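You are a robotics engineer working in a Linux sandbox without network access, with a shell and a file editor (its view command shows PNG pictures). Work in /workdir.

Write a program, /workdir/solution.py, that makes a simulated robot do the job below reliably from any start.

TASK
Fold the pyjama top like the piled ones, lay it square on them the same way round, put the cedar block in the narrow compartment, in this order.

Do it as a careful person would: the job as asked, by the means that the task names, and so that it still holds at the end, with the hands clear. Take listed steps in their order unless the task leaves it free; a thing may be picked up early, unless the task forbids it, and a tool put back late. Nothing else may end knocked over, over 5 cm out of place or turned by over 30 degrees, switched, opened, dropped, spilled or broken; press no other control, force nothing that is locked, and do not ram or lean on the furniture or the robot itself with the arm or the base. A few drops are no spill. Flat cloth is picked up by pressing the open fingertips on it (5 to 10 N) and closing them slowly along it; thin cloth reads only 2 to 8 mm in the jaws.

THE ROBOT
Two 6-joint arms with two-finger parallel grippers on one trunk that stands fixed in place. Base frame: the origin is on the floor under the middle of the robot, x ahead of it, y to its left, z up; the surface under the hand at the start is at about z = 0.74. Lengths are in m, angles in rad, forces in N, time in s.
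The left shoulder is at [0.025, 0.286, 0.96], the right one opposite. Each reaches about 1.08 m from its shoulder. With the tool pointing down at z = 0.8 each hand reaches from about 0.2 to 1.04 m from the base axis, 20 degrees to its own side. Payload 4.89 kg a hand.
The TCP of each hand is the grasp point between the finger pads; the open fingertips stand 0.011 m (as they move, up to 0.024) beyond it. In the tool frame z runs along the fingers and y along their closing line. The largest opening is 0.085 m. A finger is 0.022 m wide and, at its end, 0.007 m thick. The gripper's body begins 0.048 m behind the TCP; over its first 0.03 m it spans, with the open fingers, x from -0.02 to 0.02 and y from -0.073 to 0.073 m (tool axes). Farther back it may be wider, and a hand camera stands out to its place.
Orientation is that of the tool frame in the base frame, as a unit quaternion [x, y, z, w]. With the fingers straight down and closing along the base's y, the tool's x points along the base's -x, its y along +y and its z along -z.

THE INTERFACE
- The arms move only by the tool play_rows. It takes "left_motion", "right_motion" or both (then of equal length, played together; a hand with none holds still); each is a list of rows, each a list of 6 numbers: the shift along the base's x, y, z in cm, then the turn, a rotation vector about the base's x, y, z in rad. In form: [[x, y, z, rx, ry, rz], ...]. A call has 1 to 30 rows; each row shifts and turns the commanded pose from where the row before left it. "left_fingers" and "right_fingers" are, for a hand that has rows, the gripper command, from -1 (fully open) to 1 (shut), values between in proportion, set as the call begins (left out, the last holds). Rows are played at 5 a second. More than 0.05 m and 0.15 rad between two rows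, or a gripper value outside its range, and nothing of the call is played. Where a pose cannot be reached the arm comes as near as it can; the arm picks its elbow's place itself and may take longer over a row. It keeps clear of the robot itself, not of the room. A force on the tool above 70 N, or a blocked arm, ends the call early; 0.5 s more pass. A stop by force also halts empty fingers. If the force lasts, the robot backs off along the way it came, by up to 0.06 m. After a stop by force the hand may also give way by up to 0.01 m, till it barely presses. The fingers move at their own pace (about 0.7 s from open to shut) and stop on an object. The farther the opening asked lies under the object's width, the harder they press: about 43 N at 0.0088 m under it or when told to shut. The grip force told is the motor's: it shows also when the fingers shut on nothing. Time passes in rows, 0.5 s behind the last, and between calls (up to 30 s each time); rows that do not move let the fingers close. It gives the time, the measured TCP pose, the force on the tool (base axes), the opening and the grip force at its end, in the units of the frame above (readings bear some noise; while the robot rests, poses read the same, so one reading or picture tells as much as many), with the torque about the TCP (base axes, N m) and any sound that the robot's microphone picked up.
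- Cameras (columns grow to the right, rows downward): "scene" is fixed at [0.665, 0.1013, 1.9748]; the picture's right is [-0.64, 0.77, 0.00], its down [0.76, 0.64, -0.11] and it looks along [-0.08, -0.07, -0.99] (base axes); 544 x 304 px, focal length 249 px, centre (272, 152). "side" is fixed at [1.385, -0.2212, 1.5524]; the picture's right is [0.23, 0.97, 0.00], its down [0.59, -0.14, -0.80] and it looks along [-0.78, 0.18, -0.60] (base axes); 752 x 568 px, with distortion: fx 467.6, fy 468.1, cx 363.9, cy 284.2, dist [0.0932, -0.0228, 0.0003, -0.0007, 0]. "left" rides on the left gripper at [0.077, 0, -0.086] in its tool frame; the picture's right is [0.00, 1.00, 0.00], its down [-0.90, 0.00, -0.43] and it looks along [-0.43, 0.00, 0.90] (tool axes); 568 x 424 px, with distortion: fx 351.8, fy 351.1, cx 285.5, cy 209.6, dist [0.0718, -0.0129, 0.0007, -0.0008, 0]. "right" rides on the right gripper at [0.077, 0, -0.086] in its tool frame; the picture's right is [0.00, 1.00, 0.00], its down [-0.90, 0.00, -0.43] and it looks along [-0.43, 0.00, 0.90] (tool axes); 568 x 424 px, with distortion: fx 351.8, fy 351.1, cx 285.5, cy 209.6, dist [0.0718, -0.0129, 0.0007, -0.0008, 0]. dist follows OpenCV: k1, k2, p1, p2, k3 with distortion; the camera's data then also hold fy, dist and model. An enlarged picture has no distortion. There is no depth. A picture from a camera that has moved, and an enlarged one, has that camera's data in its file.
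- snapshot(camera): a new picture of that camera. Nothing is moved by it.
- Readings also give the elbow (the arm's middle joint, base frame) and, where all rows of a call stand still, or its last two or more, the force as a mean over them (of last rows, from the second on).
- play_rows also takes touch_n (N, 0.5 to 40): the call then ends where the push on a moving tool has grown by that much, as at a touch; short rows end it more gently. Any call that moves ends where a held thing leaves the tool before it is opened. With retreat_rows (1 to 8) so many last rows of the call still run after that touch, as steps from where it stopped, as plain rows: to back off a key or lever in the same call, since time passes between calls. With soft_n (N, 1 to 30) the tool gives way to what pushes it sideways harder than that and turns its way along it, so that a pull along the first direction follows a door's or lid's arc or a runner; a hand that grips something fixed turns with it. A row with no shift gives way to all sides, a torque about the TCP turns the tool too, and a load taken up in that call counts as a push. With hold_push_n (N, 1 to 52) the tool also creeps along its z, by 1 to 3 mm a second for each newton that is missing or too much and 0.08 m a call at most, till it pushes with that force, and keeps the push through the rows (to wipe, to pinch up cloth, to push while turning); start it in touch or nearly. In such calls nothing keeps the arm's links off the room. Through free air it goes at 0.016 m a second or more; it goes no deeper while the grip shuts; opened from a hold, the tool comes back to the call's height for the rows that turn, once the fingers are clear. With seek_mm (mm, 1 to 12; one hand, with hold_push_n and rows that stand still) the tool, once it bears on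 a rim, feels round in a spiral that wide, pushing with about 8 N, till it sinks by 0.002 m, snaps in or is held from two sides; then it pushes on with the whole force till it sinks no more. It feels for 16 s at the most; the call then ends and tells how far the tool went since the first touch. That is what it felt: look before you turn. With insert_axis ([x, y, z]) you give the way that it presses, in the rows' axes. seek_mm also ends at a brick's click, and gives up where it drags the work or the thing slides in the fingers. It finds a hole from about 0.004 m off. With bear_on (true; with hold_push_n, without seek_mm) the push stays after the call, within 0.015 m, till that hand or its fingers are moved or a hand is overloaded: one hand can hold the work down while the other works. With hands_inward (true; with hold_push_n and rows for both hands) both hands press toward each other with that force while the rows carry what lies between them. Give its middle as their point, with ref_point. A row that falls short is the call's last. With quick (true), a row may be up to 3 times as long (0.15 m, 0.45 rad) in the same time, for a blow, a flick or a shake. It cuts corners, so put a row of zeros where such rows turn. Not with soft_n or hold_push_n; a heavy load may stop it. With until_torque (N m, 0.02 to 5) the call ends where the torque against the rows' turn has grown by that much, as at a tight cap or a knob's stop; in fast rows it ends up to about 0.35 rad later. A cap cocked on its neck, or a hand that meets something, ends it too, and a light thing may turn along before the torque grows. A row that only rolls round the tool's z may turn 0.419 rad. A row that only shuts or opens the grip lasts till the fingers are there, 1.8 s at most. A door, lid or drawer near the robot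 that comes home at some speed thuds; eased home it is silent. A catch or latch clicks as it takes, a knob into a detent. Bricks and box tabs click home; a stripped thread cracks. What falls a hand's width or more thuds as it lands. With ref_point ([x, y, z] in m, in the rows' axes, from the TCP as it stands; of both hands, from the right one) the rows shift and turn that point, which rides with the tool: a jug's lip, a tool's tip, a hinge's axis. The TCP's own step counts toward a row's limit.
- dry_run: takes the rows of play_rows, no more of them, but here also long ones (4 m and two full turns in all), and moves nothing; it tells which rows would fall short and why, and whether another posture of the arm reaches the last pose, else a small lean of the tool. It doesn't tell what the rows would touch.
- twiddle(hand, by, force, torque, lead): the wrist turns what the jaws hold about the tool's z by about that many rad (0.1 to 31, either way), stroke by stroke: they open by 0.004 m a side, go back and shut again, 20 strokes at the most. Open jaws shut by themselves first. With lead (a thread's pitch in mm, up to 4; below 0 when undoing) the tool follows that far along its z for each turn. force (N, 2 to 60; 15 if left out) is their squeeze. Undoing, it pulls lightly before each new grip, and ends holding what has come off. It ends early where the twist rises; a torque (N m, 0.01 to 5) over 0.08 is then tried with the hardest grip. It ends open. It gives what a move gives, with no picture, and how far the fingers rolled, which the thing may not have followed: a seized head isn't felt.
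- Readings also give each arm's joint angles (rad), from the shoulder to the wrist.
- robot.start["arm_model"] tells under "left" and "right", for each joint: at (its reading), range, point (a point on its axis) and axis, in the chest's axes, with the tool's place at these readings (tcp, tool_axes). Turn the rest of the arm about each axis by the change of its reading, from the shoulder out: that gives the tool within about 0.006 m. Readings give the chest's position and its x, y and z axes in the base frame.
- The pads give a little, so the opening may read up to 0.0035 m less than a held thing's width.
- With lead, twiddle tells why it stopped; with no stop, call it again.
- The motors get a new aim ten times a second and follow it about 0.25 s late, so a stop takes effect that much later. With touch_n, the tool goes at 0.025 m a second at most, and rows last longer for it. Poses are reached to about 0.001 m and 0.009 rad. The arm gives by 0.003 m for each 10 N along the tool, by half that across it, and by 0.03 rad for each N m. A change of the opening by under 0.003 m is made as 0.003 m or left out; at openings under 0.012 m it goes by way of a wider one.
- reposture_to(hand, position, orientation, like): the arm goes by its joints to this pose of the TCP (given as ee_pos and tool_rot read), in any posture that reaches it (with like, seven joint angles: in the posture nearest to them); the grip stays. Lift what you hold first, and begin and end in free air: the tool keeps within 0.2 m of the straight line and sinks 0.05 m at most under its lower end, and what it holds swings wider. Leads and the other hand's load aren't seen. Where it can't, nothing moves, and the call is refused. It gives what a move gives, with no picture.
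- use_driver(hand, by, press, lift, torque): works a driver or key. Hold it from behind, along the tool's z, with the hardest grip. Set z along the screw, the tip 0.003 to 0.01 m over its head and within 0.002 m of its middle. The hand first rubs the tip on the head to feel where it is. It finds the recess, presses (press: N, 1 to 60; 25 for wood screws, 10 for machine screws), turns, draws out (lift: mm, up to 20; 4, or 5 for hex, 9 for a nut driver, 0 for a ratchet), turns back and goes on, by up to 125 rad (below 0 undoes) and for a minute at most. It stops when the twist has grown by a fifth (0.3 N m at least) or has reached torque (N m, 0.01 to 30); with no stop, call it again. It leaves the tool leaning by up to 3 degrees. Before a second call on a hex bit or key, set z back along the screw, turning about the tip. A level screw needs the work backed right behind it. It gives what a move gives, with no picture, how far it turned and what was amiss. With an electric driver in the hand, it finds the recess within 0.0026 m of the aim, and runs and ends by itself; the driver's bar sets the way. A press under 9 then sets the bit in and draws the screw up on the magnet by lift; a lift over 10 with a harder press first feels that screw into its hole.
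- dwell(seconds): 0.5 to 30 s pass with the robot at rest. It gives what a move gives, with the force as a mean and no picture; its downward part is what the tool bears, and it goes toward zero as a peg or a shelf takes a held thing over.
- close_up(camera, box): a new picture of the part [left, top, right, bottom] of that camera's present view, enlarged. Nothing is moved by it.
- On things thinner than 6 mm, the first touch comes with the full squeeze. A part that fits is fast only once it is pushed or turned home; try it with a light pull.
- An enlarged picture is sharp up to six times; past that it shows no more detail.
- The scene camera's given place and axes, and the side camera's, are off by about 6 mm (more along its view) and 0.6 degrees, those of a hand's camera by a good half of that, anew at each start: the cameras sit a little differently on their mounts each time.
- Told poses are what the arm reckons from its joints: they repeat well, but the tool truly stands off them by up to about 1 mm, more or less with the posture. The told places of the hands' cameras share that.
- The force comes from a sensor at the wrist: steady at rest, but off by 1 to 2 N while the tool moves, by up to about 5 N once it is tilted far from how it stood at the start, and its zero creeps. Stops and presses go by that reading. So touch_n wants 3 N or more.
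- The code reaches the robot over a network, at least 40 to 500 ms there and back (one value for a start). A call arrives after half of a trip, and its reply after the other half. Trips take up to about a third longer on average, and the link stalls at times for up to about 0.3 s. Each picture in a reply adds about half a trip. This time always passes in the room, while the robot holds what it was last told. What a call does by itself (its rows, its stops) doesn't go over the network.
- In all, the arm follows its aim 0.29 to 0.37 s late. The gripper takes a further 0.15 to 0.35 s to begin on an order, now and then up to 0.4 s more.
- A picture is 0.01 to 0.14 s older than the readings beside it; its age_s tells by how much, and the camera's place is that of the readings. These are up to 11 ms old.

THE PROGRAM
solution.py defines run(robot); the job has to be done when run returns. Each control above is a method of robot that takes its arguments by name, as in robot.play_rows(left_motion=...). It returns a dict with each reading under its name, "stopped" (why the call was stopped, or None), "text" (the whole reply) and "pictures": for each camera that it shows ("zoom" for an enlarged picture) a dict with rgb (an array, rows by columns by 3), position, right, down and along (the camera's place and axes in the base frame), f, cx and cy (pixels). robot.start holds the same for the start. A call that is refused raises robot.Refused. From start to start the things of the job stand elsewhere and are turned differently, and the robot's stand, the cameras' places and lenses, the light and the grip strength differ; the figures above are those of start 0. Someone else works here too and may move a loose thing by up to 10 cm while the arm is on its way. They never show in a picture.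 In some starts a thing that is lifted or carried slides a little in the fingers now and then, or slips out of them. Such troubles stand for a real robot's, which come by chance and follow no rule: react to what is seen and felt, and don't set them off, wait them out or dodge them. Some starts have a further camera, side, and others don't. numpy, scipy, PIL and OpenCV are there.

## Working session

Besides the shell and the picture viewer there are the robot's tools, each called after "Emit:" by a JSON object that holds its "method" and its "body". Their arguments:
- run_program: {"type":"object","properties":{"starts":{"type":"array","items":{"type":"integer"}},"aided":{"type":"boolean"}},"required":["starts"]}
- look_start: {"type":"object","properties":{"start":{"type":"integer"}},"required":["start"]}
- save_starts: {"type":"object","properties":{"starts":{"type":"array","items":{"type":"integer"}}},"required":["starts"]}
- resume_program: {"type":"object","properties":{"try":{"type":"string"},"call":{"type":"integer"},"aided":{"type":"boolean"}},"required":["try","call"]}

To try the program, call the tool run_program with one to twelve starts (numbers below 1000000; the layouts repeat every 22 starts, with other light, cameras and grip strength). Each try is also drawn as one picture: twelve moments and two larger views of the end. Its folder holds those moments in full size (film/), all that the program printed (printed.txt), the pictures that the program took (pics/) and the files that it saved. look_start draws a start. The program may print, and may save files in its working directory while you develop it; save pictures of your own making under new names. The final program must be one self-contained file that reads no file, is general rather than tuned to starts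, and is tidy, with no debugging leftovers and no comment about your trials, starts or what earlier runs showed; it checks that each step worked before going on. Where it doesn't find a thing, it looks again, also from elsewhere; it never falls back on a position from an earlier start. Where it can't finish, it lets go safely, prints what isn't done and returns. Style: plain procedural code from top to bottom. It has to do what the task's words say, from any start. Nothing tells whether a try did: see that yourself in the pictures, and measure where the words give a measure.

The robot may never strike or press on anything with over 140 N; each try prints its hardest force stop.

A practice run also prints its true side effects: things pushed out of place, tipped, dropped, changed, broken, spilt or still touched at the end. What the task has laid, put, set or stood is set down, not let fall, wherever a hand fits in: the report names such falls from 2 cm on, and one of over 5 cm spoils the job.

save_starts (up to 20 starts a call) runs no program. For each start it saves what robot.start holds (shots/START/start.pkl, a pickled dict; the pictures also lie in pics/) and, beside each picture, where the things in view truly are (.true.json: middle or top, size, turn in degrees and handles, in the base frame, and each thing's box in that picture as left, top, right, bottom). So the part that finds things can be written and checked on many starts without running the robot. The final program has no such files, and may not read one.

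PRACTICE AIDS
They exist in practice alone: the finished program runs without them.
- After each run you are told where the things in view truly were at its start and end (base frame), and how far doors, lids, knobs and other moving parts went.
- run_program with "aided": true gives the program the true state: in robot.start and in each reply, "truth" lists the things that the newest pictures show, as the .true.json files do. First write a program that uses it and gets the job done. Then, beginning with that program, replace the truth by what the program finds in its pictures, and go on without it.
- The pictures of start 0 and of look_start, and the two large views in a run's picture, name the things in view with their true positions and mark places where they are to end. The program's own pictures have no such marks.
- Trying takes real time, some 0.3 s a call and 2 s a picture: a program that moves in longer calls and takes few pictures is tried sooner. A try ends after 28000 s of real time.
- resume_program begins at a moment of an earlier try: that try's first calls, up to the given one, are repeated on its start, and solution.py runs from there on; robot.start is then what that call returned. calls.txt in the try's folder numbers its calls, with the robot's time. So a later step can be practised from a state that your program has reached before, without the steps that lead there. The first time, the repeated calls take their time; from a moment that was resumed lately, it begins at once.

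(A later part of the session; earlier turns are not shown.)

View /tmp/sc.png

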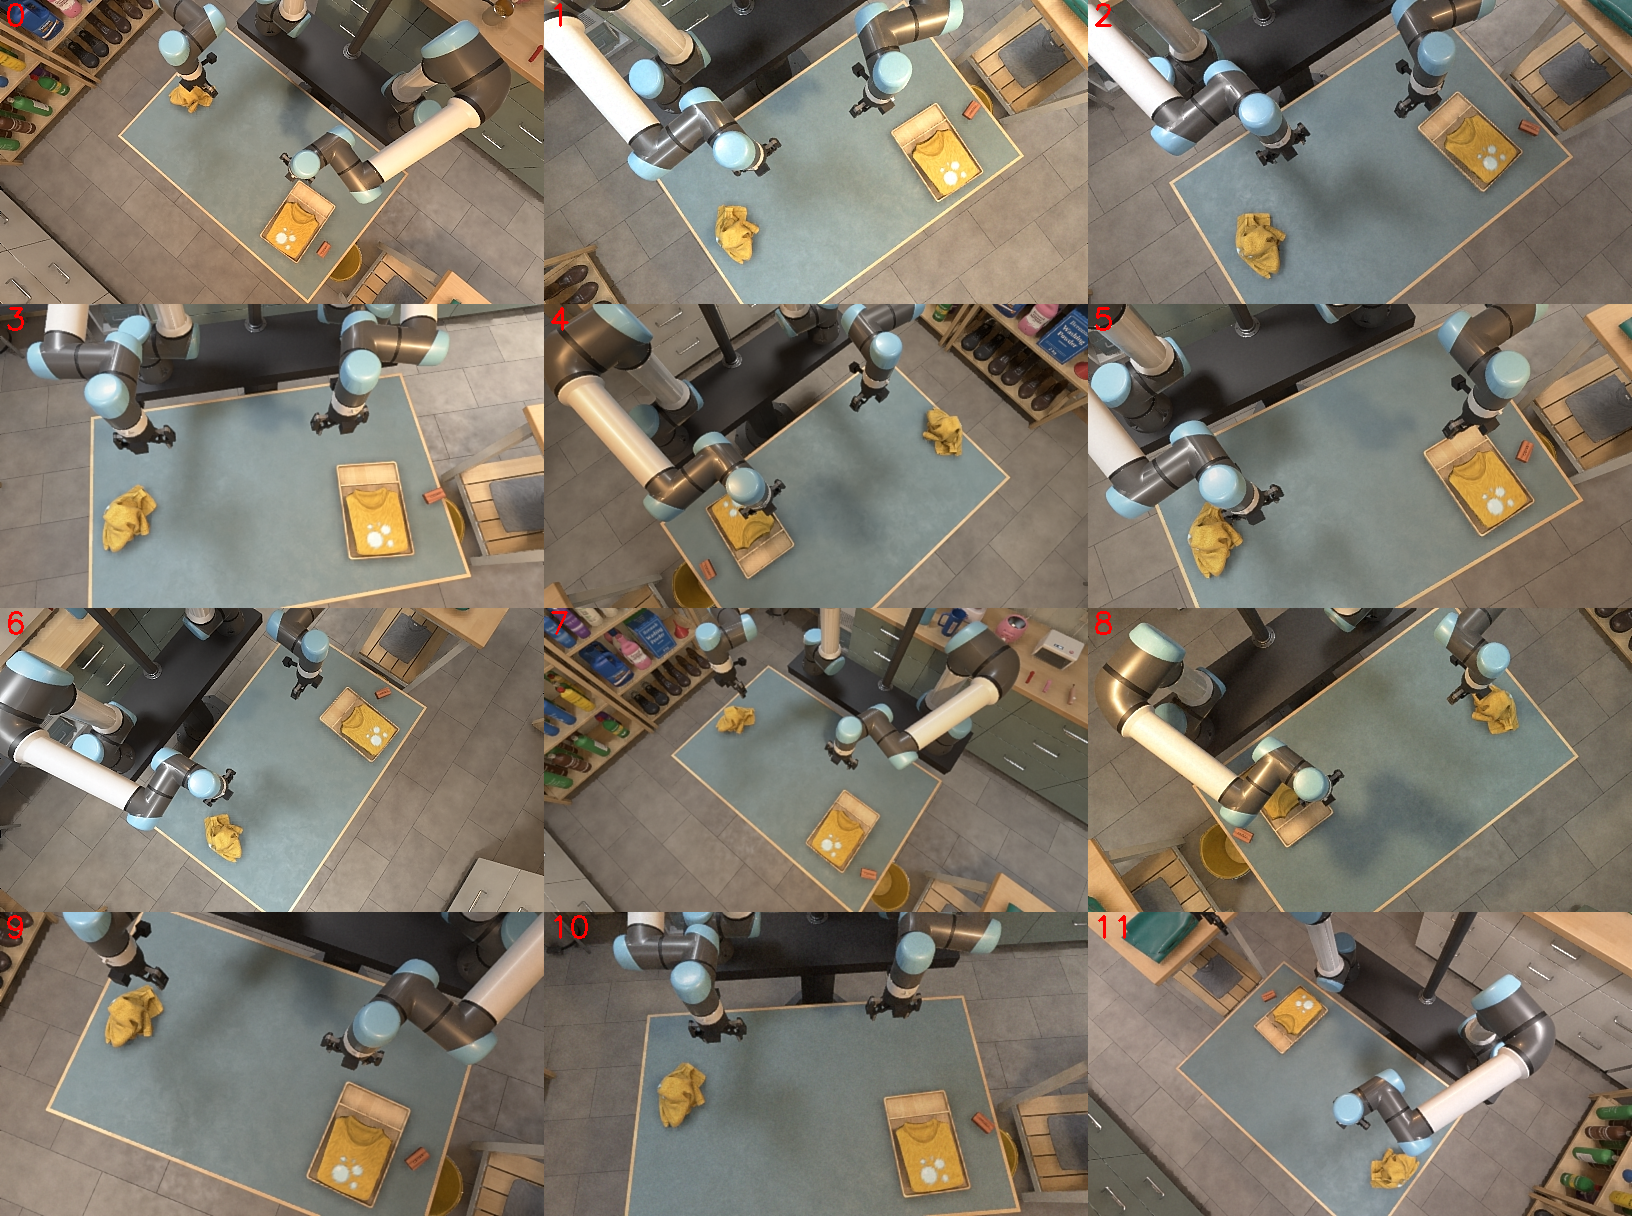

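```bash
mkdir -p /workdir/dev; cd /workdir; cat > solution.py <<'E'
import numpy as np, cv2, time, os, sys
from scipy.spatial.transform import Rotation as R

def run(robot):
    print(os.getcwd(), sys.path, __file__ if '__file__' in globals() else None)
    st={'r':robot.start}
    print(robot.start['truth'])
    def go(h,p,f=None,**kw):
        cur=np.array(st['r'][h+'_ee_pos']); d=np.array(p)-cur
        n=max(1,int(np.ceil(np.linalg.norm(d)/0.04)))
        a={h+'_motion':[list(d/n*100)+[0,0,0]]*n}
        if f is not None: a[h+'_fingers']=f
        t=time.time()
        r=robot.play_rows(**a,**kw); st['r']=r
        print('call',time.time()-t, r['time'], list(r['pictures']), r['stopped'])
        return r
    r=go('right',[0.53,-0.49,1.0]); print(r['text']); print(r.keys())
    t=time.time(); r=robot.snapshot(camera='right'); print(time.time()-t, r['text'], list(r['pictures']))
    r=go('left',[0.68,0.33,1.0])
    t=time.time(); r=robot.snapshot(camera='left'); print(time.time()-t)
    t=time.time(); r=robot.close_up(camera='scene',box=[150,60,250,130]); print(time.time()-t, r['text'], {k:{a:(b if a!='rgb' else b.shape) for a,b in v.items()} for k,v in r['pictures'].items()})
    go('right',[0.6,-0.488,0.95])
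    r=go('right',[0.6,-0.488,0.82]); print(r['text'])
    r=go('right',[0.6,-0.488,0.82],f=1);print(r['text'])
    r=go('right',[0.6,-0.488,0.82],f=1);print(r['text'])
    r=go('right',[0.6,-0.3,1.35]);print(r['text'])
    robot.snapshot(camera='side')
    r=go('right',[0.6,-0.1,1.35]);print(r['text'])
    r=robot.snapshot(camera='side'); print(r['truth'])
E
```

```text
(no output)
```

Emit:
{"method": "run_program", "body": {"starts": [0], "aided": true}}

```text
start 0: the program ran to its end; ended at 18 s after 13 calls; force stops 0; side effects: pyjama top is still touched; picture: runs/002_start0/film.png
truly, at the start (base frame, m): yellow pyjama top middle [0.598, -0.488, 0.775], its own corners (two of the hem, then the upper outer ends) [[0.665, -0.516, 0.742], [0.611, -0.495, 0.741], [0.591, -0.39, 0.745], [0.635, -0.569, 0.741]], the middle of its top edge [0.512, -0.435, 0.742], 18% lying open; cedar block middle [0.757, 0.507, 0.751], turned -177.0 degrees; narrow compartment top [0.61, 0.318, 0.746], turned 94.0 degrees; folded pyjama top middle [0.778, 0.327, 0.777], turned 95.0 degrees; linen tray middle [0.734, 0.327, 0.751], turned 94.0 degrees; folded pyjama top middle [0.764, 0.331, 0.756], turned 93.0 degrees
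truly, at the end (base frame, m): yellow pyjama top middle [0.594, -0.1, 1.25], its own corners (two of the hem, then the upper outer ends) [[0.64, -0.058, 1.145], [0.611, -0.112, 1.213], [0.522, -0.051, 1.172], [0.651, -0.171, 1.11]], the middle of its top edge [0.487, -0.121, 1.205], 15% lying open; cedar block middle [0.757, 0.507, 0.751], turned -177.0 degrees; narrow compartment top [0.61, 0.318, 0.746], turned 94.0 degrees; folded pyjama top middle [0.778, 0.327, 0.777], turned 95.0 degrees; linen tray middle [0.734, 0.327, 0.751], turned 94.0 degrees; folded pyjama top middle [0.764, 0.331, 0.756], turned 93.0 degrees
t_moment: [0.16, 0.07, 0.0]
left_grip_width: 0.0852
left_grasp_force: 0.0
left_joint angles: [-0.072, 0.332, 0.0, 1.548, 1.88, 1.571, -0.072]
left_elbow: [0.199, 0.423, 1.3622]
right_ee_pos: [0.5984, -0.3006, 1.3507]
right_tool_rot: [0.0, 1.0, 0.0, 0.001]
right_contact_force: [0.6, -0.3, -0.7]
right_moment: [0.03, 0.08, -0.03]
right_grip_width: 0.0076
right_grasp_force: 29.1
right_joint angles: [-0.026, 0.267, 0.0, 0.7, 0.969, 1.571, -0.026]
right_elbow: [0.172, -0.4157, 1.37]
right joints allow a turn about the tool's z of: [2.967, -2.967]
chest position: [-0.0001, -0.0, 0.96]
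chest axes: [[1.0, 0.0001, 0.0], [-0.0001, 1.0, -0.0001], [0.0, 0.0001, 1.0]]
call 15.058688640594482 17.8 [] None
time: 17.8
left_ee_pos: [0.68, 0.33, 1.0001]
left_tool_rot: [0.0, 1.0, 0.0, 0.0]
left_contact_force: [0.8, -0.9, 0.7]
left_moment: [0.13, 0.12, -0.02]
left_grip_width: 0.0852
left_grasp_force: 0.1
left_joint angles: [-0.072, 0.332, 0.0, 1.548, 1.88, 1.571, -0.072]
left_elbow: [0.199, 0.423, 1.3622]
right_ee_pos: [0.6009, -0.0999, 1.3502]
right_tool_rot: [0.0, 1.0, 0.0, 0.0]
right_contact_force: [0.0, 0.2, -0.6]
right_moment: [-0.03, 0.0, 0.0]
right_grip_width: 0.0076
right_grasp_force: 29.1
right_joint angles: [0.319, 0.611, 0.0, 0.148, 0.759, 1.571, 0.321]
right_elbow: [0.2891, -0.3369, 1.308]
right joints allow a turn about the tool's z of: [2.618, -3.316]
chest position: [-0.0001, -0.0001, 0.96]
chest axes: [[1.0, 0.0, 0.0], [0.0, 1.0, 0.0], [0.0, 0.0, 1.0]]
[{'name': 'yellow pyjama top', 'centre': [0.594, -0.103, 1.25], 'corners': [[0.687, -0.062, 1.208], [0.516, -0.045, 1.195], [0.469, -0.12, 1.213], [0.649, -0.181, 1.113]], 'top_z': 1.383, 'own_corners': [[0.645, -0.065, 1.144], [0.611, -0.116, 1.214], [0.521, -0.057, 1.17], [0.649, -0.181, 1.113]], 'lies_open': 0.15, 'neck': [0.489, -0.128, 1.204]}, {'name': 'cedar block', 'centre': [0.757, 0.507, 0.751], 'size': [0.07, 0.038, 0.022], 'yaw': -177.0, 'tilt': 0, 'foot_top_z': [0.74, 0.762]}, {'name': 'narrow compartment', 'top': [0.61, 0.318, 0.746], 'size': [0.2, 0.064], 'yaw': 94.0}, {'name': 'folded pyjama top', 'centre': [0.778, 0.327, 0.777], 'size': [0.189, 0.229, 0.021], 'yaw': 95.0, 'tilt': 0, 'foot_top_z': [0.767, 0.788]}, {'name': 'linen tray', 'centre': [0.734, 0.327, 0.751], 'size': [0.22, 0.33, 0.022], 'yaw': 94.0, 'tilt': 0, 'foot_top_z': [0.74, 0.762]}, {'name': 'folded pyjama top', 'centre':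 [0.764, 0.331, 0.756], 'size': [0.189, 0.229, 0.021], 'yaw': 93.0, 'tilt': 0, 'foot_top_z': [0.744, 0.768]}]
```

```bash
cd /workdir; ls -R runs/002_start0 | head -50; cat runs/002_start0/calls.txt; grep -v '^left_\|^right_\|^chest' runs/002_start0/printed.txt | cut -c1-600
```

```text
runs/002_start0:
calls.txt
film
film.png
pics
printed.txt
solution.py

runs/002_start0/film:
00_0s.png
01_0s.png
02_6s.png
03_6s.png
04_6s.png
05_6s.png
06_15s.png
07_15s.png
08_15s.png
09_15s.png
10_18s.png
11_18s.png

runs/002_start0/pics:
000_left.json
000_left.png
000_right.json
000_right.png
000_scene.json
000_scene.png
000_side.json
000_side.png
002_right.json
002_right.png
004_left.json
004_left.png
005_zoom.json
005_zoom.png
013_side.json
013_side.png
015_side.json
015_side.png
1 1.9 s play_rows
2 2.1 s snapshot
3 4.1 s play_rows
4 4.2 s snapshot
5 4.5 s close_up
6 5.8 s play_rows
7 7.4 s play_rows
8 9.9 s play_rows
9 10.8 s play_rows
10 14.8 s play_rows
11 14.9 s snapshot
12 17.8 s play_rows
13 17.9 s snapshot
[{'name': 'yellow pyjama top', 'centre': [0.598, -0.488, 0.775], 'corners': [[0.691, -0.556, 0.744], [0.584, -0.382, 0.748], [0.485, -0.434, 0.742], [0.551, -0.546, 0.749]], 'top_z': 0.864, 'own_corners': [[0.665, -0.516, 0.742], [0.611, -0.495, 0.741], [0.591, -0.39, 0.745], [0.635, -0.569, 0.741]], 'lies_open': 0.18, 'neck': [0.512, -0.435, 0.742]}, {'name': 'cedar block', 'centre': [0.757, 0.507, 0.751], 'size': [0.07, 0.038, 0.022], 'yaw': -177.0, 'tilt': 0, 'foot_top_z': [0.74, 0.762]}, {'name': 'narrow compartment', 'top': [0.61, 0.318, 0.746], 'size': [0.2, 0.064], 'yaw': 94.0}, {'name'
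call 1.2854461669921875 1.9 [] None
time: 1.9
right joints allow a turn about the tool's z of: [3.491, -2.618]
dict_keys(['stopped', 'text', 'time', 'left_ee_pos', 'left_tool_rot', 'left_contact_force', 'left_moment', 'left_grip_width', 'left_grasp_force', 'left_joint angles', 'left_elbow', 'right_ee_pos', 'right_tool_rot', 'right_contact_force', 'right_moment', 'right_grip_width', 'right_grasp_force', 'right_joint angles', 'right_elbow', "right joints allow a turn about the tool's z of", 'chest position', 'chest axes', 'truth', 'pictures'])
0.6561942100524902 taken ['right']
call 1.1963942050933838 4.1 [] None
0.64595627784729
0.4119269847869873 4.34 times; it has an f, cx and cy of its own {'zoom': {'position': array([0.665 , 0.1013, 1.9748]), 'right': array([-0.644 ,  0.7651,  0.    ]), 'down': array([ 0.7605,  0.6401, -0.1096]), 'along': array([-0.0838, -0.0706, -0.994 ]), 'f': 1080.0, 'cx': 584.7, 'cy': 399.5, 'age_s': 0.026, 'rgb': (304, 544, 3)}}
call 0.806370735168457 5.8 [] None
call 2.693936586380005 7.4 [] None
time: 7.4
right joints allow a turn about the tool's z of: [3.316, -2.618]
call 10.701178312301636 9.9 [] None
time: 9.9
right joints allow a turn about the tool's z of: [3.316, -2.618]
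call 4.517058610916138 10.8 [] None
time: 10.8
right joints allow a turn about the tool's z of: [3.316, -2.618]
call 20.088268518447876 14.8 [] None
time: 14.8
right joints allow a turn about the tool's z of: [2.967, -2.967]
call 15.058688640594482 17.8 [] None
time: 17.8
right joints allow a turn about the tool's z of: [2.618, -3.316]
[{'name': 'yellow pyjama top', 'centre': [0.594, -0.103, 1.25], 'corners': [[0.687, -0.062, 1.208], [0.516, -0.045, 1.195], [0.469, -0.12, 1.213], [0.649, -0.181, 1.113]], 'top_z': 1.383, 'own_corners': [[0.645, -0.065, 1.144], [0.611, -0.116, 1.214], [0.521, -0.057, 1.17], [0.649, -0.181, 1.113]], 'lies_open': 0.15, 'neck': [0.489, -0.128, 1.204]}, {'name': 'cedar block', 'centre': [0.757, 0.507, 0.751], 'size': [0.07, 0.038, 0.022], 'yaw': -177.0, 'tilt': 0, 'foot_top_z': [0.74, 0.762]}, {'name': 'narrow compartment', 'top': [0.61, 0.318, 0.746], 'size': [0.2, 0.064], 'yaw': 94.0}, {'name': 
```

View /workdir/runs/002_start0/film.png

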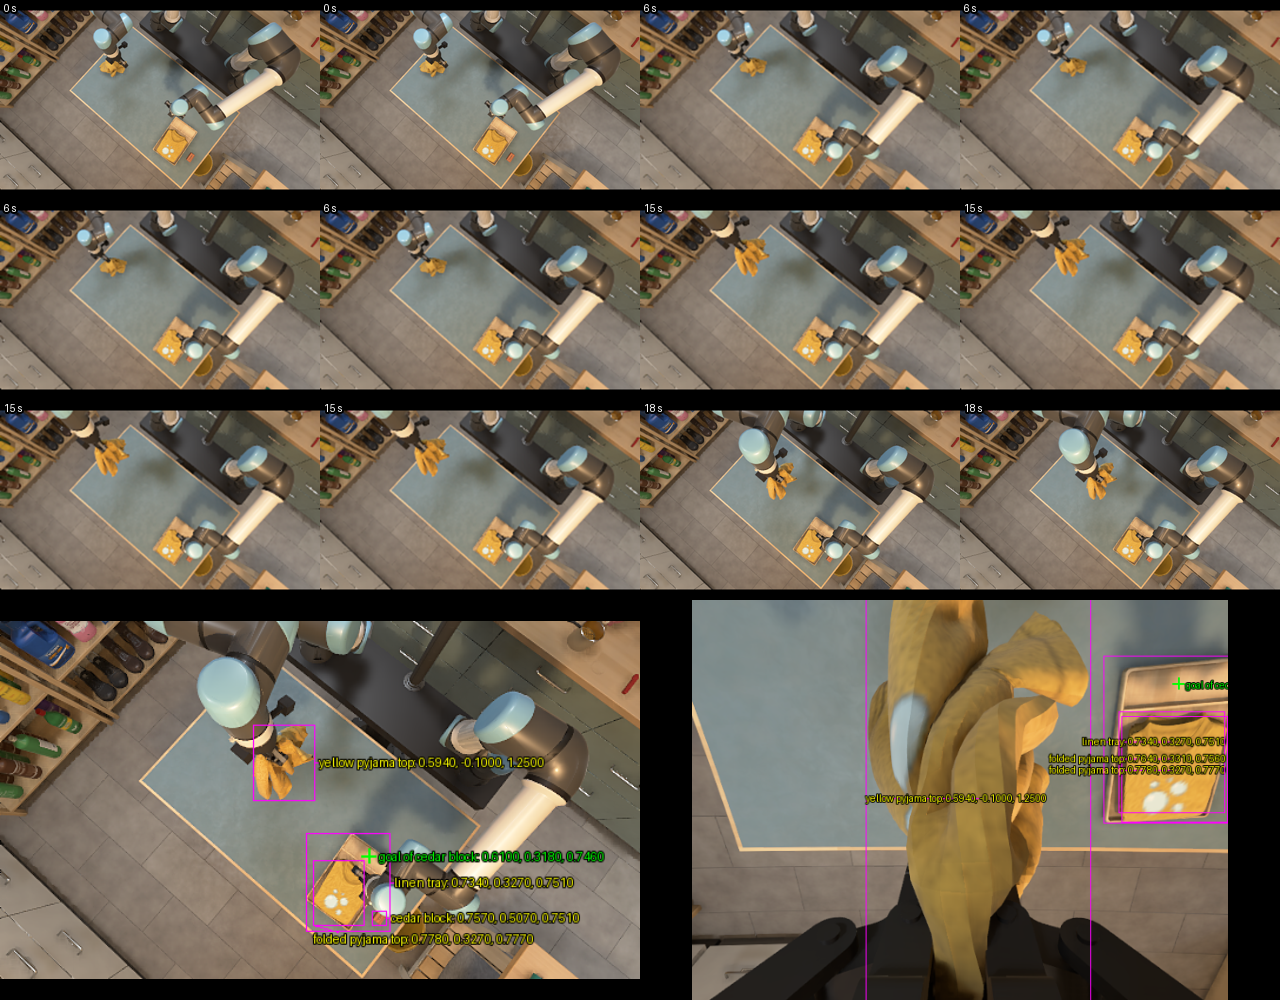

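```bash
cd /workdir; cat > dev/mont.py <<'E'
import sys, cv2, numpy as np
def mont(files, out, cols=3, w=568):
    ims=[]
    for f in files:
        im=cv2.imread(f) if isinstance(f,str) else f
        s=w/im.shape[1]; im=cv2.resize(im,None,fx=s,fy=s,interpolation=cv2.INTER_AREA if s<1 else cv2.INTER_CUBIC)
        if isinstance(f,str): cv2.putText(im,f.split('/')[-1][:-4],(3,14),0,0.5,(0,0,255),1)
        ims.append(im)
    rows=[]
    for i in range(0,len(ims),cols):
        r=ims[i:i+cols]; h=max(x.shape[0] for x in r)
        row=np.zeros((h,w*cols,3),np.uint8)
        for j,x in enumerate(r): row[:x.shape[0],j*w:j*w+x.shape[1]]=x[:,:w]
        rows.append(row)
    cv2.imwrite(out,np.vstack(rows))
if __name__=='__main__':
    mont(sys.argv[3:],'/tmp/m.png',int(sys.argv[1]),int(sys.argv[2]))
E
P=runs/002_start0/pics; python3 dev/mont.py 2 800 $P/002_right.png $P/004_left.png $P/005_zoom.png $P/015_side.png
```

```text
(no output)
```

View /tmp/m.png

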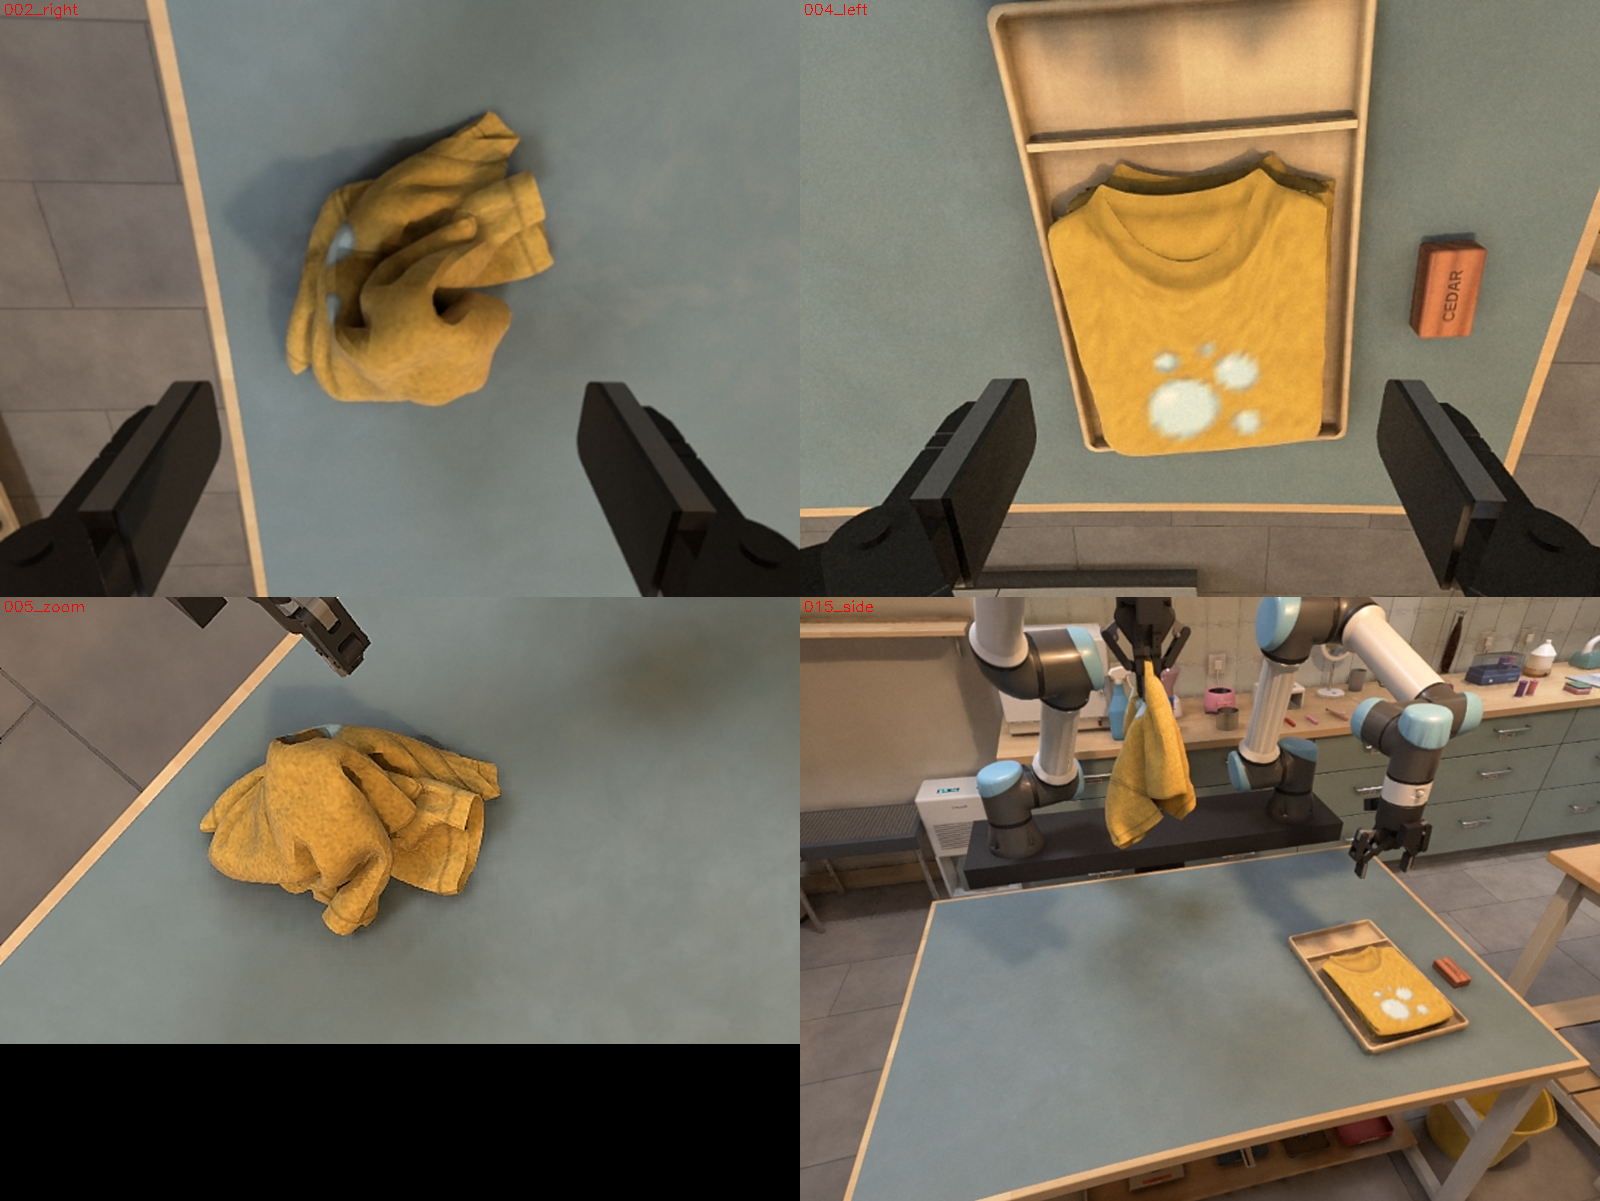

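```bash
cd /workdir; cat > dev/lib.py <<'E'
import numpy as np, cv2, time, pickle, os
from scipy.spatial.transform import Rotation as Rot
HANDS=('left','right')
DOWN=Rot.from_quat([0,1,0,0])
S={}
def init(robot):
    S['robot']=robot; S['r']=robot.start; S['t0']=time.time(); S['n']=0
def log(*a):
    print('[%.0fs real %.1fs sim]'%(time.time()-S['t0'],S['r']['time']),*a,flush=True)
def pos(h): return np.array(S['r'][h+'_ee_pos'],float)
def rot(h): return Rot.from_quat(S['r'][h+'_tool_rot'])
def width(h): return S['r'][h+'_grip_width']
def force(h): return np.array(S['r'][h+'_contact_force'])
def down(yaw=0.,tilt=None):
    r=Rot.from_euler('z',yaw)*DOWN
    return r if tilt is None else Rot.from_rotvec(tilt)*r
def grip_cmd(w): return float(np.clip(1-2*w/0.085,-1,1))
def play(**kw):
    r=S['robot'].play_rows(**kw); S['r']=r
    if r['stopped']: log('stopped:',r['stopped'])
    return r
def move(paths,step=0.045,turn=0.14,fingers=None,**kw):
    """paths: hand -> list of (pos, rot or None)"""
    paths={h:(p if isinstance(p,list) else [p]) for h,p in paths.items()}
    rows={h:[] for h in paths}; cur={h:(pos(h),rot(h)) for h in paths}
    for k in range(max(len(p) for p in paths.values())):
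        seg={}
        for h,p in paths.items():
            q,r=p[min(k,len(p)-1)]
            q=cur[h][0] if q is None else np.array(q,float); r=cur[h][1] if r is None else r
            seg[h]=(q-cur[h][0],(r*cur[h][1].inv()).as_rotvec()); cur[h]=(q,r)
        st=step[k] if isinstance(step,(list,tuple)) else step
        n=max(1,max(int(np.ceil(max(np.linalg.norm(d)/st,np.linalg.norm(w)/turn)-1e-6)) for d,w in seg.values()))
        for h,(d,w) in seg.items(): rows[h]+=[list(d/n*100)+list(w/n)]*n
    n=len(next(iter(rows.values())))
    for i in range(0,n,30):
        a={h+'_motion':rows[h][i:i+30] for h in rows}
        for h,w in (fingers or {}).items(): a[h+'_fingers']=grip_cmd(w)
        r=play(**a,**kw)
        if r['stopped']: break
    return r
def still(hs,n=1,fingers=None,**kw):
    a={h+'_motion':[[0]*6]*n for h in hs}
    for h,w in (fingers or {}).items(): a[h+'_fingers']=grip_cmd(w)
    return play(**a,**kw)
def snap(c):
    r=S['robot'].snapshot(camera=c); S['truth']=r.get('truth'); return r['pictures'][c]
def zoom(c,box):
    r=S['robot'].close_up(camera=c,box=[float(b) for b in box]); S['truth']=r.get('truth'); return r['pictures']['zoom']
def shirt_truth():
    for t in S.get('truth') or []:
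        if 'own_corners' in t: return t
def project(pic,P):
    d=np.asarray(P,float)-pic['position']
    z=d@pic['along']; z=np.where(z>1e-3,z,1e-3); x=d@pic['right']/z; y=d@pic['down']/z
    if 'dist' in pic:
        k1,k2,p1,p2,k3=pic['dist']; r2=np.minimum(x*x+y*y,2.0); g=1+k1*r2+k2*r2**2+k3*r2**3
        x,y=x*g+2*p1*x*y+p2*(r2+2*x*x),y*g+p1*(r2+2*y*y)+2*p2*x*y
    return np.stack([pic['f']*x+pic['cx'],pic.get('fy',pic['f'])*y+pic['cy']],-1)
def ortho(pic,x0,x1,y0,y1,res=0.002,z=0.742):
    X,Y=np.meshgrid(np.arange(x0,x1,res),np.arange(y0,y1,res),indexing='ij')
    uv=project(pic,np.stack([X,Y,np.full_like(X,z)],-1)).astype(np.float32)
    return cv2.remap(pic['rgb'],uv[...,0]-0.5,uv[...,1]-0.5,cv2.INTER_LINEAR)
def yellow(rgb):
    h=cv2.cvtColor(cv2.GaussianBlur(rgb,(3,3),0),cv2.COLOR_RGB2HSV)
    return (h[...,0]>=14)&(h[...,0]<=32)&(h[...,1]>135)&(h[...,2]>35)
def zoom_on(c,full,x0,x1,y0,y1,z=0.742):
    uv=project(full,[[x,y,z] for x in (x0,x1) for y in (y0,y1)])
    H,W=full['rgb'].shape[:2]
    lo=np.maximum(uv.min(0),0); hi=np.minimum(uv.max(0),[W,H])
    return zoom(c,[lo[0],lo[1],hi[0],hi[1]])
def save(name,rgb):
    S['n']+=1; cv2.imwrite('v%02d_%s.png'%(S['n'],name),rgb[:,:,::-1])
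E
cat > solution.py <<'E'
import sys; sys.path.insert(0,'/workdir/dev')
from lib import *
T=0.74
def pinch(h,p,yaw,w=0.05):
    move({h:[([p[0],p[1],0.90],down(yaw)),([p[0],p[1],T+0.04],down(yaw))]},fingers={h:w})
    move({h:([p[0],p[1],T+0.005],None)},touch_n=5); log('touch',pos(h),force(h),width(h))
    still([h],4,fingers={h:0},hold_push_n=7); log('shut',pos(h),force(h),width(h))
def run(robot):
    init(robot); print(time.ctime())
    t=[t for t in robot.start['truth'] if 'own_corners' in t][0]
    c=np.array(t['centre']); p=np.array(t['own_corners'][2]); d=(c-p)[:2]; d/=np.linalg.norm(d)
    yaw=(np.arctan2(d[1],d[0])-np.pi/2+np.pi/2)%np.pi-np.pi/2
    move({'left':([0.35,0.55,1.1],None),'right':([p[0],p[1],1.0],None)})
    pinch('right',p[:2]+0.015*d,yaw)
    move({'right':[([p[0],p[1],1.0],None),([0.5,-0.35,1.36],down(0))]}); log(pos('right'),width('right'))
    save('hang',snap('side')['rgb']); log(shirt_truth())
    move({'right':[([0.6,-0.5,1.2],None),([0.6,0.05,0.78],None)]}); log(pos('right'),width('right'))
    still(['right'],1,fingers={'right':0.06})
    move({'right':[([0.6,0.05,1.0],None),([0.3,-0.3,1.2],None)]})
    save('side',snap('side')['rgb']); log(shirt_truth())
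    save('top',ortho(zoom_on('scene',robot.start['pictures']['scene'],0.35,0.85,-0.6,0.1),0.3,0.9,-0.65,0.15,0.001))
    save('right',snap('right')['rgb'])
    print(time.ctime())
E
```

```text
(no output)
```

Emit:
{"method": "run_program", "body": {"starts": [0,2,3], "aided": true}}

```text
start 0: the program ran to its end; ended at 30 s after 12 calls; force stops 0; side effects: none; picture: runs/003_start0/film.png
truly, at the start (base frame, m): yellow pyjama top middle [0.598, -0.488, 0.775], its own corners (two of the hem, then the upper outer ends) [[0.665, -0.516, 0.742], [0.611, -0.495, 0.741], [0.591, -0.39, 0.745], [0.635, -0.569, 0.741]], the middle of its top edge [0.512, -0.435, 0.742], 18% lying open; cedar block middle [0.757, 0.507, 0.751], turned -177.0 degrees; narrow compartment top [0.61, 0.318, 0.746], turned 94.0 degrees; folded pyjama top middle [0.778, 0.327, 0.777], turned 95.0 degrees; linen tray middle [0.734, 0.327, 0.751], turned 94.0 degrees; folded pyjama top middle [0.764, 0.331, 0.756], turned 93.0 degrees
truly, at the end (base frame, m): yellow pyjama top middle [0.579, -0.205, 0.751], its own corners (two of the hem, then the upper outer ends) [[0.568, -0.437, 0.748], [0.61, -0.26, 0.746], [0.604, 0.057, 0.741], [0.586, -0.316, 0.741]], the middle of its top edge [0.695, -0.153, 0.742], 48% lying open; cedar block middle [0.757, 0.507, 0.751], turned -177.0 degrees; narrow compartment top [0.61, 0.318, 0.746], turned 94.0 degrees
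Sat Dec 26 02:10:43 2026
[17s real 6.5s sim] stopped: stopped in row 1 (right hand): the force on the tool changed by as much as was asked; the commanded pose now lies on the row's line, as far along as the tool got
[17s real 6.5s sim] touch [ 0.5931 -0.4051  0.7687] [-0.3  0.6  2.7] 0.0504
[66s real 12.8s sim] shut [ 0.5928 -0.405   0.77  ] [-1.2  0.8  7.4] 0.004
[85s real 16.5s sim] [ 0.4997 -0.3504  1.3566] 0.0036
[87s real 16.5s sim] {'name': 'yellow pyjama top', 'centre': [0.478, -0.354, 1.07], 'corners': [[0.527, -0.311, 0.87], [0.405, -0.289, 0.937], [0.437, -0.422, 0.873], [0.498, -0.44, 1.158]], 'top_z': 1.344, 'own_corners': [[0.443, -0.405, 0.848], [0.517, -0.346, 1.004], [0.503, -0.349, 1.326], [0.528, -0.327, 0.873]], 'lies_open': 0.1, 'neck': [0.488, -0.42, 1.107]}
[110s real 22.0s sim] [0.5995 0.0508 0.7816] 0.0036
[127s real 28.9s sim] {'name': 'yellow pyjama top', 'centre': [0.579, -0.205, 0.751], 'corners': [[0.707, -0.098, 0.742], [0.588, 0.061, 0.744], [0.458, -0.339, 0.744], [0.568, -0.437, 0.748]], 'top_z': 0.782, 'own_corners': [[0.568, -0.437, 0.748], [0.61, -0.26, 0.746], [0.604, 0.057, 0.741], [0.586, -0.316, 0.741]], 'lies_open': 0.48, 'neck': [0.695, -0.153, 0.742]}
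Sat Dec 26 02:12:51 2026

start 2: the program ran to its end; ended at 29 s after 12 calls; force stops 0; side effects: none; picture: runs/003_start2/film.png
truly, at the start (base frame, m): yellow pyjama top middle [0.629, -0.488, 0.775], its own corners (two of the hem, then the upper outer ends) [[0.7, -0.474, 0.742], [0.644, -0.487, 0.741], [0.57, -0.409, 0.745], [0.705, -0.535, 0.741]], the middle of its top edge [0.529, -0.49, 0.742], 18% lying open; cedar block middle [0.869, 0.548, 0.751], turned -152.0 degrees; narrow compartment top [0.649, 0.321, 0.746], turned 96.0 degrees; folded pyjama top middle [0.817, 0.337, 0.777], turned 98.0 degrees; linen tray middle [0.773, 0.335, 0.751], turned 96.0 degrees; folded pyjama top middle [0.804, 0.339, 0.756], turned 95.0 degrees
truly, at the end (base frame, m): yellow pyjama top middle [0.583, -0.202, 0.752], its own corners (two of the hem, then the upper outer ends) [[0.555, -0.421, 0.742], [0.538, -0.265, 0.746], [0.608, 0.052, 0.748], [0.578, -0.305, 0.741]], the middle of its top edge [0.685, -0.153, 0.742], 41% lying open; cedar block middle [0.869, 0.548, 0.751], turned -152.0 degrees; narrow compartment top [0.649, 0.321, 0.746], turned 96.0 degrees
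Sat Dec 26 02:10:43 2026
[17s real 7.3s sim] stopped: stopped in row 1 (right hand): the force on the tool changed by as much as was asked; the commanded pose now lies on the row's line, as far along as the tool got
[17s real 7.3s sim] touch [ 0.579  -0.4205  0.7682] [-0.2 -0.8  3.6] 0.0504
[40s real 11.3s sim] shut [ 0.5798 -0.4209  0.7699] [-1.4 -0.1  8.1] 0.0036
[58s real 15.2s sim] [ 0.4989 -0.3494  1.3561] 0.0032
[60s real 15.2s sim] {'name': 'yellow pyjama top', 'centre': [0.475, -0.348, 1.07], 'corners': [[0.511, -0.445, 1.159], [0.491, -0.283, 0.945], [0.416, -0.277, 0.942], [0.412, -0.398, 0.881]], 'top_z': 1.347, 'own_corners': [[0.421, -0.383, 0.848], [0.468, -0.293, 1.011], [0.505, -0.348, 1.329], [0.498, -0.332, 0.872]], 'lies_open': 0.1, 'neck': [0.497, -0.43, 1.108]}
[82s real 21.0s sim] [0.5999 0.0511 0.782 ] 0.0032
[100s real 27.5s sim] {'name': 'yellow pyjama top', 'centre': [0.583, -0.202, 0.752], 'corners': [[0.615, 0.052, 0.76], [0.597, 0.063, 0.754], [0.488, -0.336, 0.745], [0.574, -0.41, 0.752]], 'top_z': 0.779, 'own_corners': [[0.555, -0.421, 0.742], [0.538, -0.265, 0.746], [0.608, 0.052, 0.748], [0.578, -0.305, 0.741]], 'lies_open': 0.41, 'neck': [0.685, -0.153, 0.742]}
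Sat Dec 26 02:12:25 2026

start 3: the program ran to its end; ended at 28 s after 12 calls; force stops 0; side effects: none; picture: runs/003_start3/film.png
truly, at the start (base frame, m): yellow pyjama top middle [0.624, -0.555, 0.775], its own corners (two of the hem, then the upper outer ends) [[0.695, -0.571, 0.742], [0.638, -0.56, 0.741], [0.601, -0.459, 0.745], [0.674, -0.629, 0.741]], the middle of its top edge [0.531, -0.517, 0.742], 19% lying open; cedar block middle [0.718, 0.519, 0.751], turned 102.0 degrees; narrow compartment top [0.603, 0.305, 0.746], turned 84.0 degrees; folded pyjama top middle [0.77, 0.286, 0.777], turned 86.0 degrees; linen tray middle [0.727, 0.293, 0.751], turned 84.0 degrees; folded pyjama top middle [0.76, 0.299, 0.756], turned 83.0 degrees
truly, at the end (base frame, m): yellow pyjama top middle [0.589, -0.196, 0.756], its own corners (two of the hem, then the upper outer ends) [[0.566, -0.406, 0.742], [0.62, -0.262, 0.757], [0.611, 0.053, 0.751], [0.623, -0.28, 0.741]], the middle of its top edge [0.543, -0.177, 0.772], 31% lying open; cedar block middle [0.718, 0.519, 0.751], turned 102.0 degrees; narrow compartment top [0.603, 0.305, 0.746], turned 84.0 degrees
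Sat Dec 26 02:10:44 2026
[18s real 6.8s sim] stopped: stopped in row 1 (right hand): the force on the tool changed by as much as was asked; the commanded pose now lies on the row's line, as far along as the tool got
[18s real 6.8s sim] touch [ 0.6041 -0.4735  0.7683] [-0.7  0.6  4.6] 0.0504
[37s real 9.8s sim] shut [ 0.6045 -0.4736  0.7697] [-1.3  0.5  7.9] 0.0028
[54s real 13.7s sim] [ 0.4995 -0.3499  1.3572] 0.0028
[57s real 13.7s sim] {'name': 'yellow pyjama top', 'centre': [0.474, -0.341, 1.074], 'corners': [[0.507, -0.437, 1.163], [0.508, -0.292, 0.88], [0.414, -0.248, 0.95], [0.427, -0.407, 0.876]], 'top_z': 1.351, 'own_corners': [[0.426, -0.39, 0.85], [0.495, -0.32, 1.006], [0.506, -0.349, 1.332], [0.516, -0.318, 0.878]], 'lies_open': 0.11, 'neck': [0.49, -0.424, 1.11]}
[80s real 20.2s sim] [0.6015 0.0501 0.7814] 0.0028
[101s real 27.2s sim] {'name': 'yellow pyjama top', 'centre': [0.589, -0.196, 0.756], 'corners': [[0.604, 0.063, 0.751], [0.577, 0.056, 0.745], [0.551, -0.406, 0.753], [0.578, -0.407, 0.743]], 'top_z': 0.794, 'own_corners': [[0.566, -0.406, 0.742], [0.62, -0.262, 0.757], [0.611, 0.053, 0.751], [0.623, -0.28, 0.741]], 'lies_open': 0.31, 'neck': [0.543, -0.177, 0.772]}
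Sat Dec 26 02:12:26 2026
```

```bash
cd /workdir; ls runs; for d in runs/00[3-5]*; do cut -c1-420 $d/printed.txt; done; python3 dev/mont.py 4 480 runs/00[3-5]*/v*.png
```

```text
002_start0
003_start0
003_start2
003_start3
Sat Dec 26 02:10:43 2026
[17s real 6.5s sim] stopped: stopped in row 1 (right hand): the force on the tool changed by as much as was asked; the commanded pose now lies on the row's line, as far along as the tool got
[17s real 6.5s sim] touch [ 0.5931 -0.4051  0.7687] [-0.3  0.6  2.7] 0.0504
[66s real 12.8s sim] shut [ 0.5928 -0.405   0.77  ] [-1.2  0.8  7.4] 0.004
[85s real 16.5s sim] [ 0.4997 -0.3504  1.3566] 0.0036
[87s real 16.5s sim] {'name': 'yellow pyjama top', 'centre': [0.478, -0.354, 1.07], 'corners': [[0.527, -0.311, 0.87], [0.405, -0.289, 0.937], [0.437, -0.422, 0.873], [0.498, -0.44, 1.158]], 'top_z': 1.344, 'own_corners': [[0.443, -0.405, 0.848], [0.517, -0.346, 1.004], [0.503, -0.349, 1.326], [0.528, -0.327, 0.873]], 'lies_open': 0.1, 'neck': [0.488, -0.42, 1.107]}
[110s real 22.0s sim] [0.5995 0.0508 0.7816] 0.0036
[127s real 28.9s sim] {'name': 'yellow pyjama top', 'centre': [0.579, -0.205, 0.751], 'corners': [[0.707, -0.098, 0.742], [0.588, 0.061, 0.744], [0.458, -0.339, 0.744], [0.568, -0.437, 0.748]], 'top_z': 0.782, 'own_corners': [[0.568, -0.437, 0.748], [0.61, -0.26, 0.746], [0.604, 0.057, 0.741], [0.586, -0.316, 0.741]], 'lies_open': 0.48, 'neck': [0.695, -0.153, 0.742]}
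Sat Dec 26 02:12:51 2026
Sat Dec 26 02:10:43 2026
[17s real 7.3s sim] stopped: stopped in row 1 (right hand): the force on the tool changed by as much as was asked; the commanded pose now lies on the row's line, as far along as the tool got
[17s real 7.3s sim] touch [ 0.579  -0.4205  0.7682] [-0.2 -0.8  3.6] 0.0504
[40s real 11.3s sim] shut [ 0.5798 -0.4209  0.7699] [-1.4 -0.1  8.1] 0.0036
[58s real 15.2s sim] [ 0.4989 -0.3494  1.3561] 0.0032
[60s real 15.2s sim] {'name': 'yellow pyjama top', 'centre': [0.475, -0.348, 1.07], 'corners': [[0.511, -0.445, 1.159], [0.491, -0.283, 0.945], [0.416, -0.277, 0.942], [0.412, -0.398, 0.881]], 'top_z': 1.347, 'own_corners': [[0.421, -0.383, 0.848], [0.468, -0.293, 1.011], [0.505, -0.348, 1.329], [0.498, -0.332, 0.872]], 'lies_open': 0.1, 'neck': [0.497, -0.43, 1.108]}
[82s real 21.0s sim] [0.5999 0.0511 0.782 ] 0.0032
[100s real 27.5s sim] {'name': 'yellow pyjama top', 'centre': [0.583, -0.202, 0.752], 'corners': [[0.615, 0.052, 0.76], [0.597, 0.063, 0.754], [0.488, -0.336, 0.745], [0.574, -0.41, 0.752]], 'top_z': 0.779, 'own_corners': [[0.555, -0.421, 0.742], [0.538, -0.265, 0.746], [0.608, 0.052, 0.748], [0.578, -0.305, 0.741]], 'lies_open': 0.41, 'neck': [0.685, -0.153, 0.742]}
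Sat Dec 26 02:12:25 2026
Sat Dec 26 02:10:44 2026
[18s real 6.8s sim] stopped: stopped in row 1 (right hand): the force on the tool changed by as much as was asked; the commanded pose now lies on the row's line, as far along as the tool got
[18s real 6.8s sim] touch [ 0.6041 -0.4735  0.7683] [-0.7  0.6  4.6] 0.0504
[37s real 9.8s sim] shut [ 0.6045 -0.4736  0.7697] [-1.3  0.5  7.9] 0.0028
[54s real 13.7s sim] [ 0.4995 -0.3499  1.3572] 0.0028
[57s real 13.7s sim] {'name': 'yellow pyjama top', 'centre': [0.474, -0.341, 1.074], 'corners': [[0.507, -0.437, 1.163], [0.508, -0.292, 0.88], [0.414, -0.248, 0.95], [0.427, -0.407, 0.876]], 'top_z': 1.351, 'own_corners': [[0.426, -0.39, 0.85], [0.495, -0.32, 1.006], [0.506, -0.349, 1.332], [0.516, -0.318, 0.878]], 'lies_open': 0.11, 'neck': [0.49, -0.424, 1.11]}
[80s real 20.2s sim] [0.6015 0.0501 0.7814] 0.0028
[101s real 27.2s sim] {'name': 'yellow pyjama top', 'centre': [0.589, -0.196, 0.756], 'corners': [[0.604, 0.063, 0.751], [0.577, 0.056, 0.745], [0.551, -0.406, 0.753], [0.578, -0.407, 0.743]], 'top_z': 0.794, 'own_corners': [[0.566, -0.406, 0.742], [0.62, -0.262, 0.757], [0.611, 0.053, 0.751], [0.623, -0.28, 0.741]], 'lies_open': 0.31, 'neck': [0.543, -0.177, 0.772]}
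Sat Dec 26 02:12:26 2026
```

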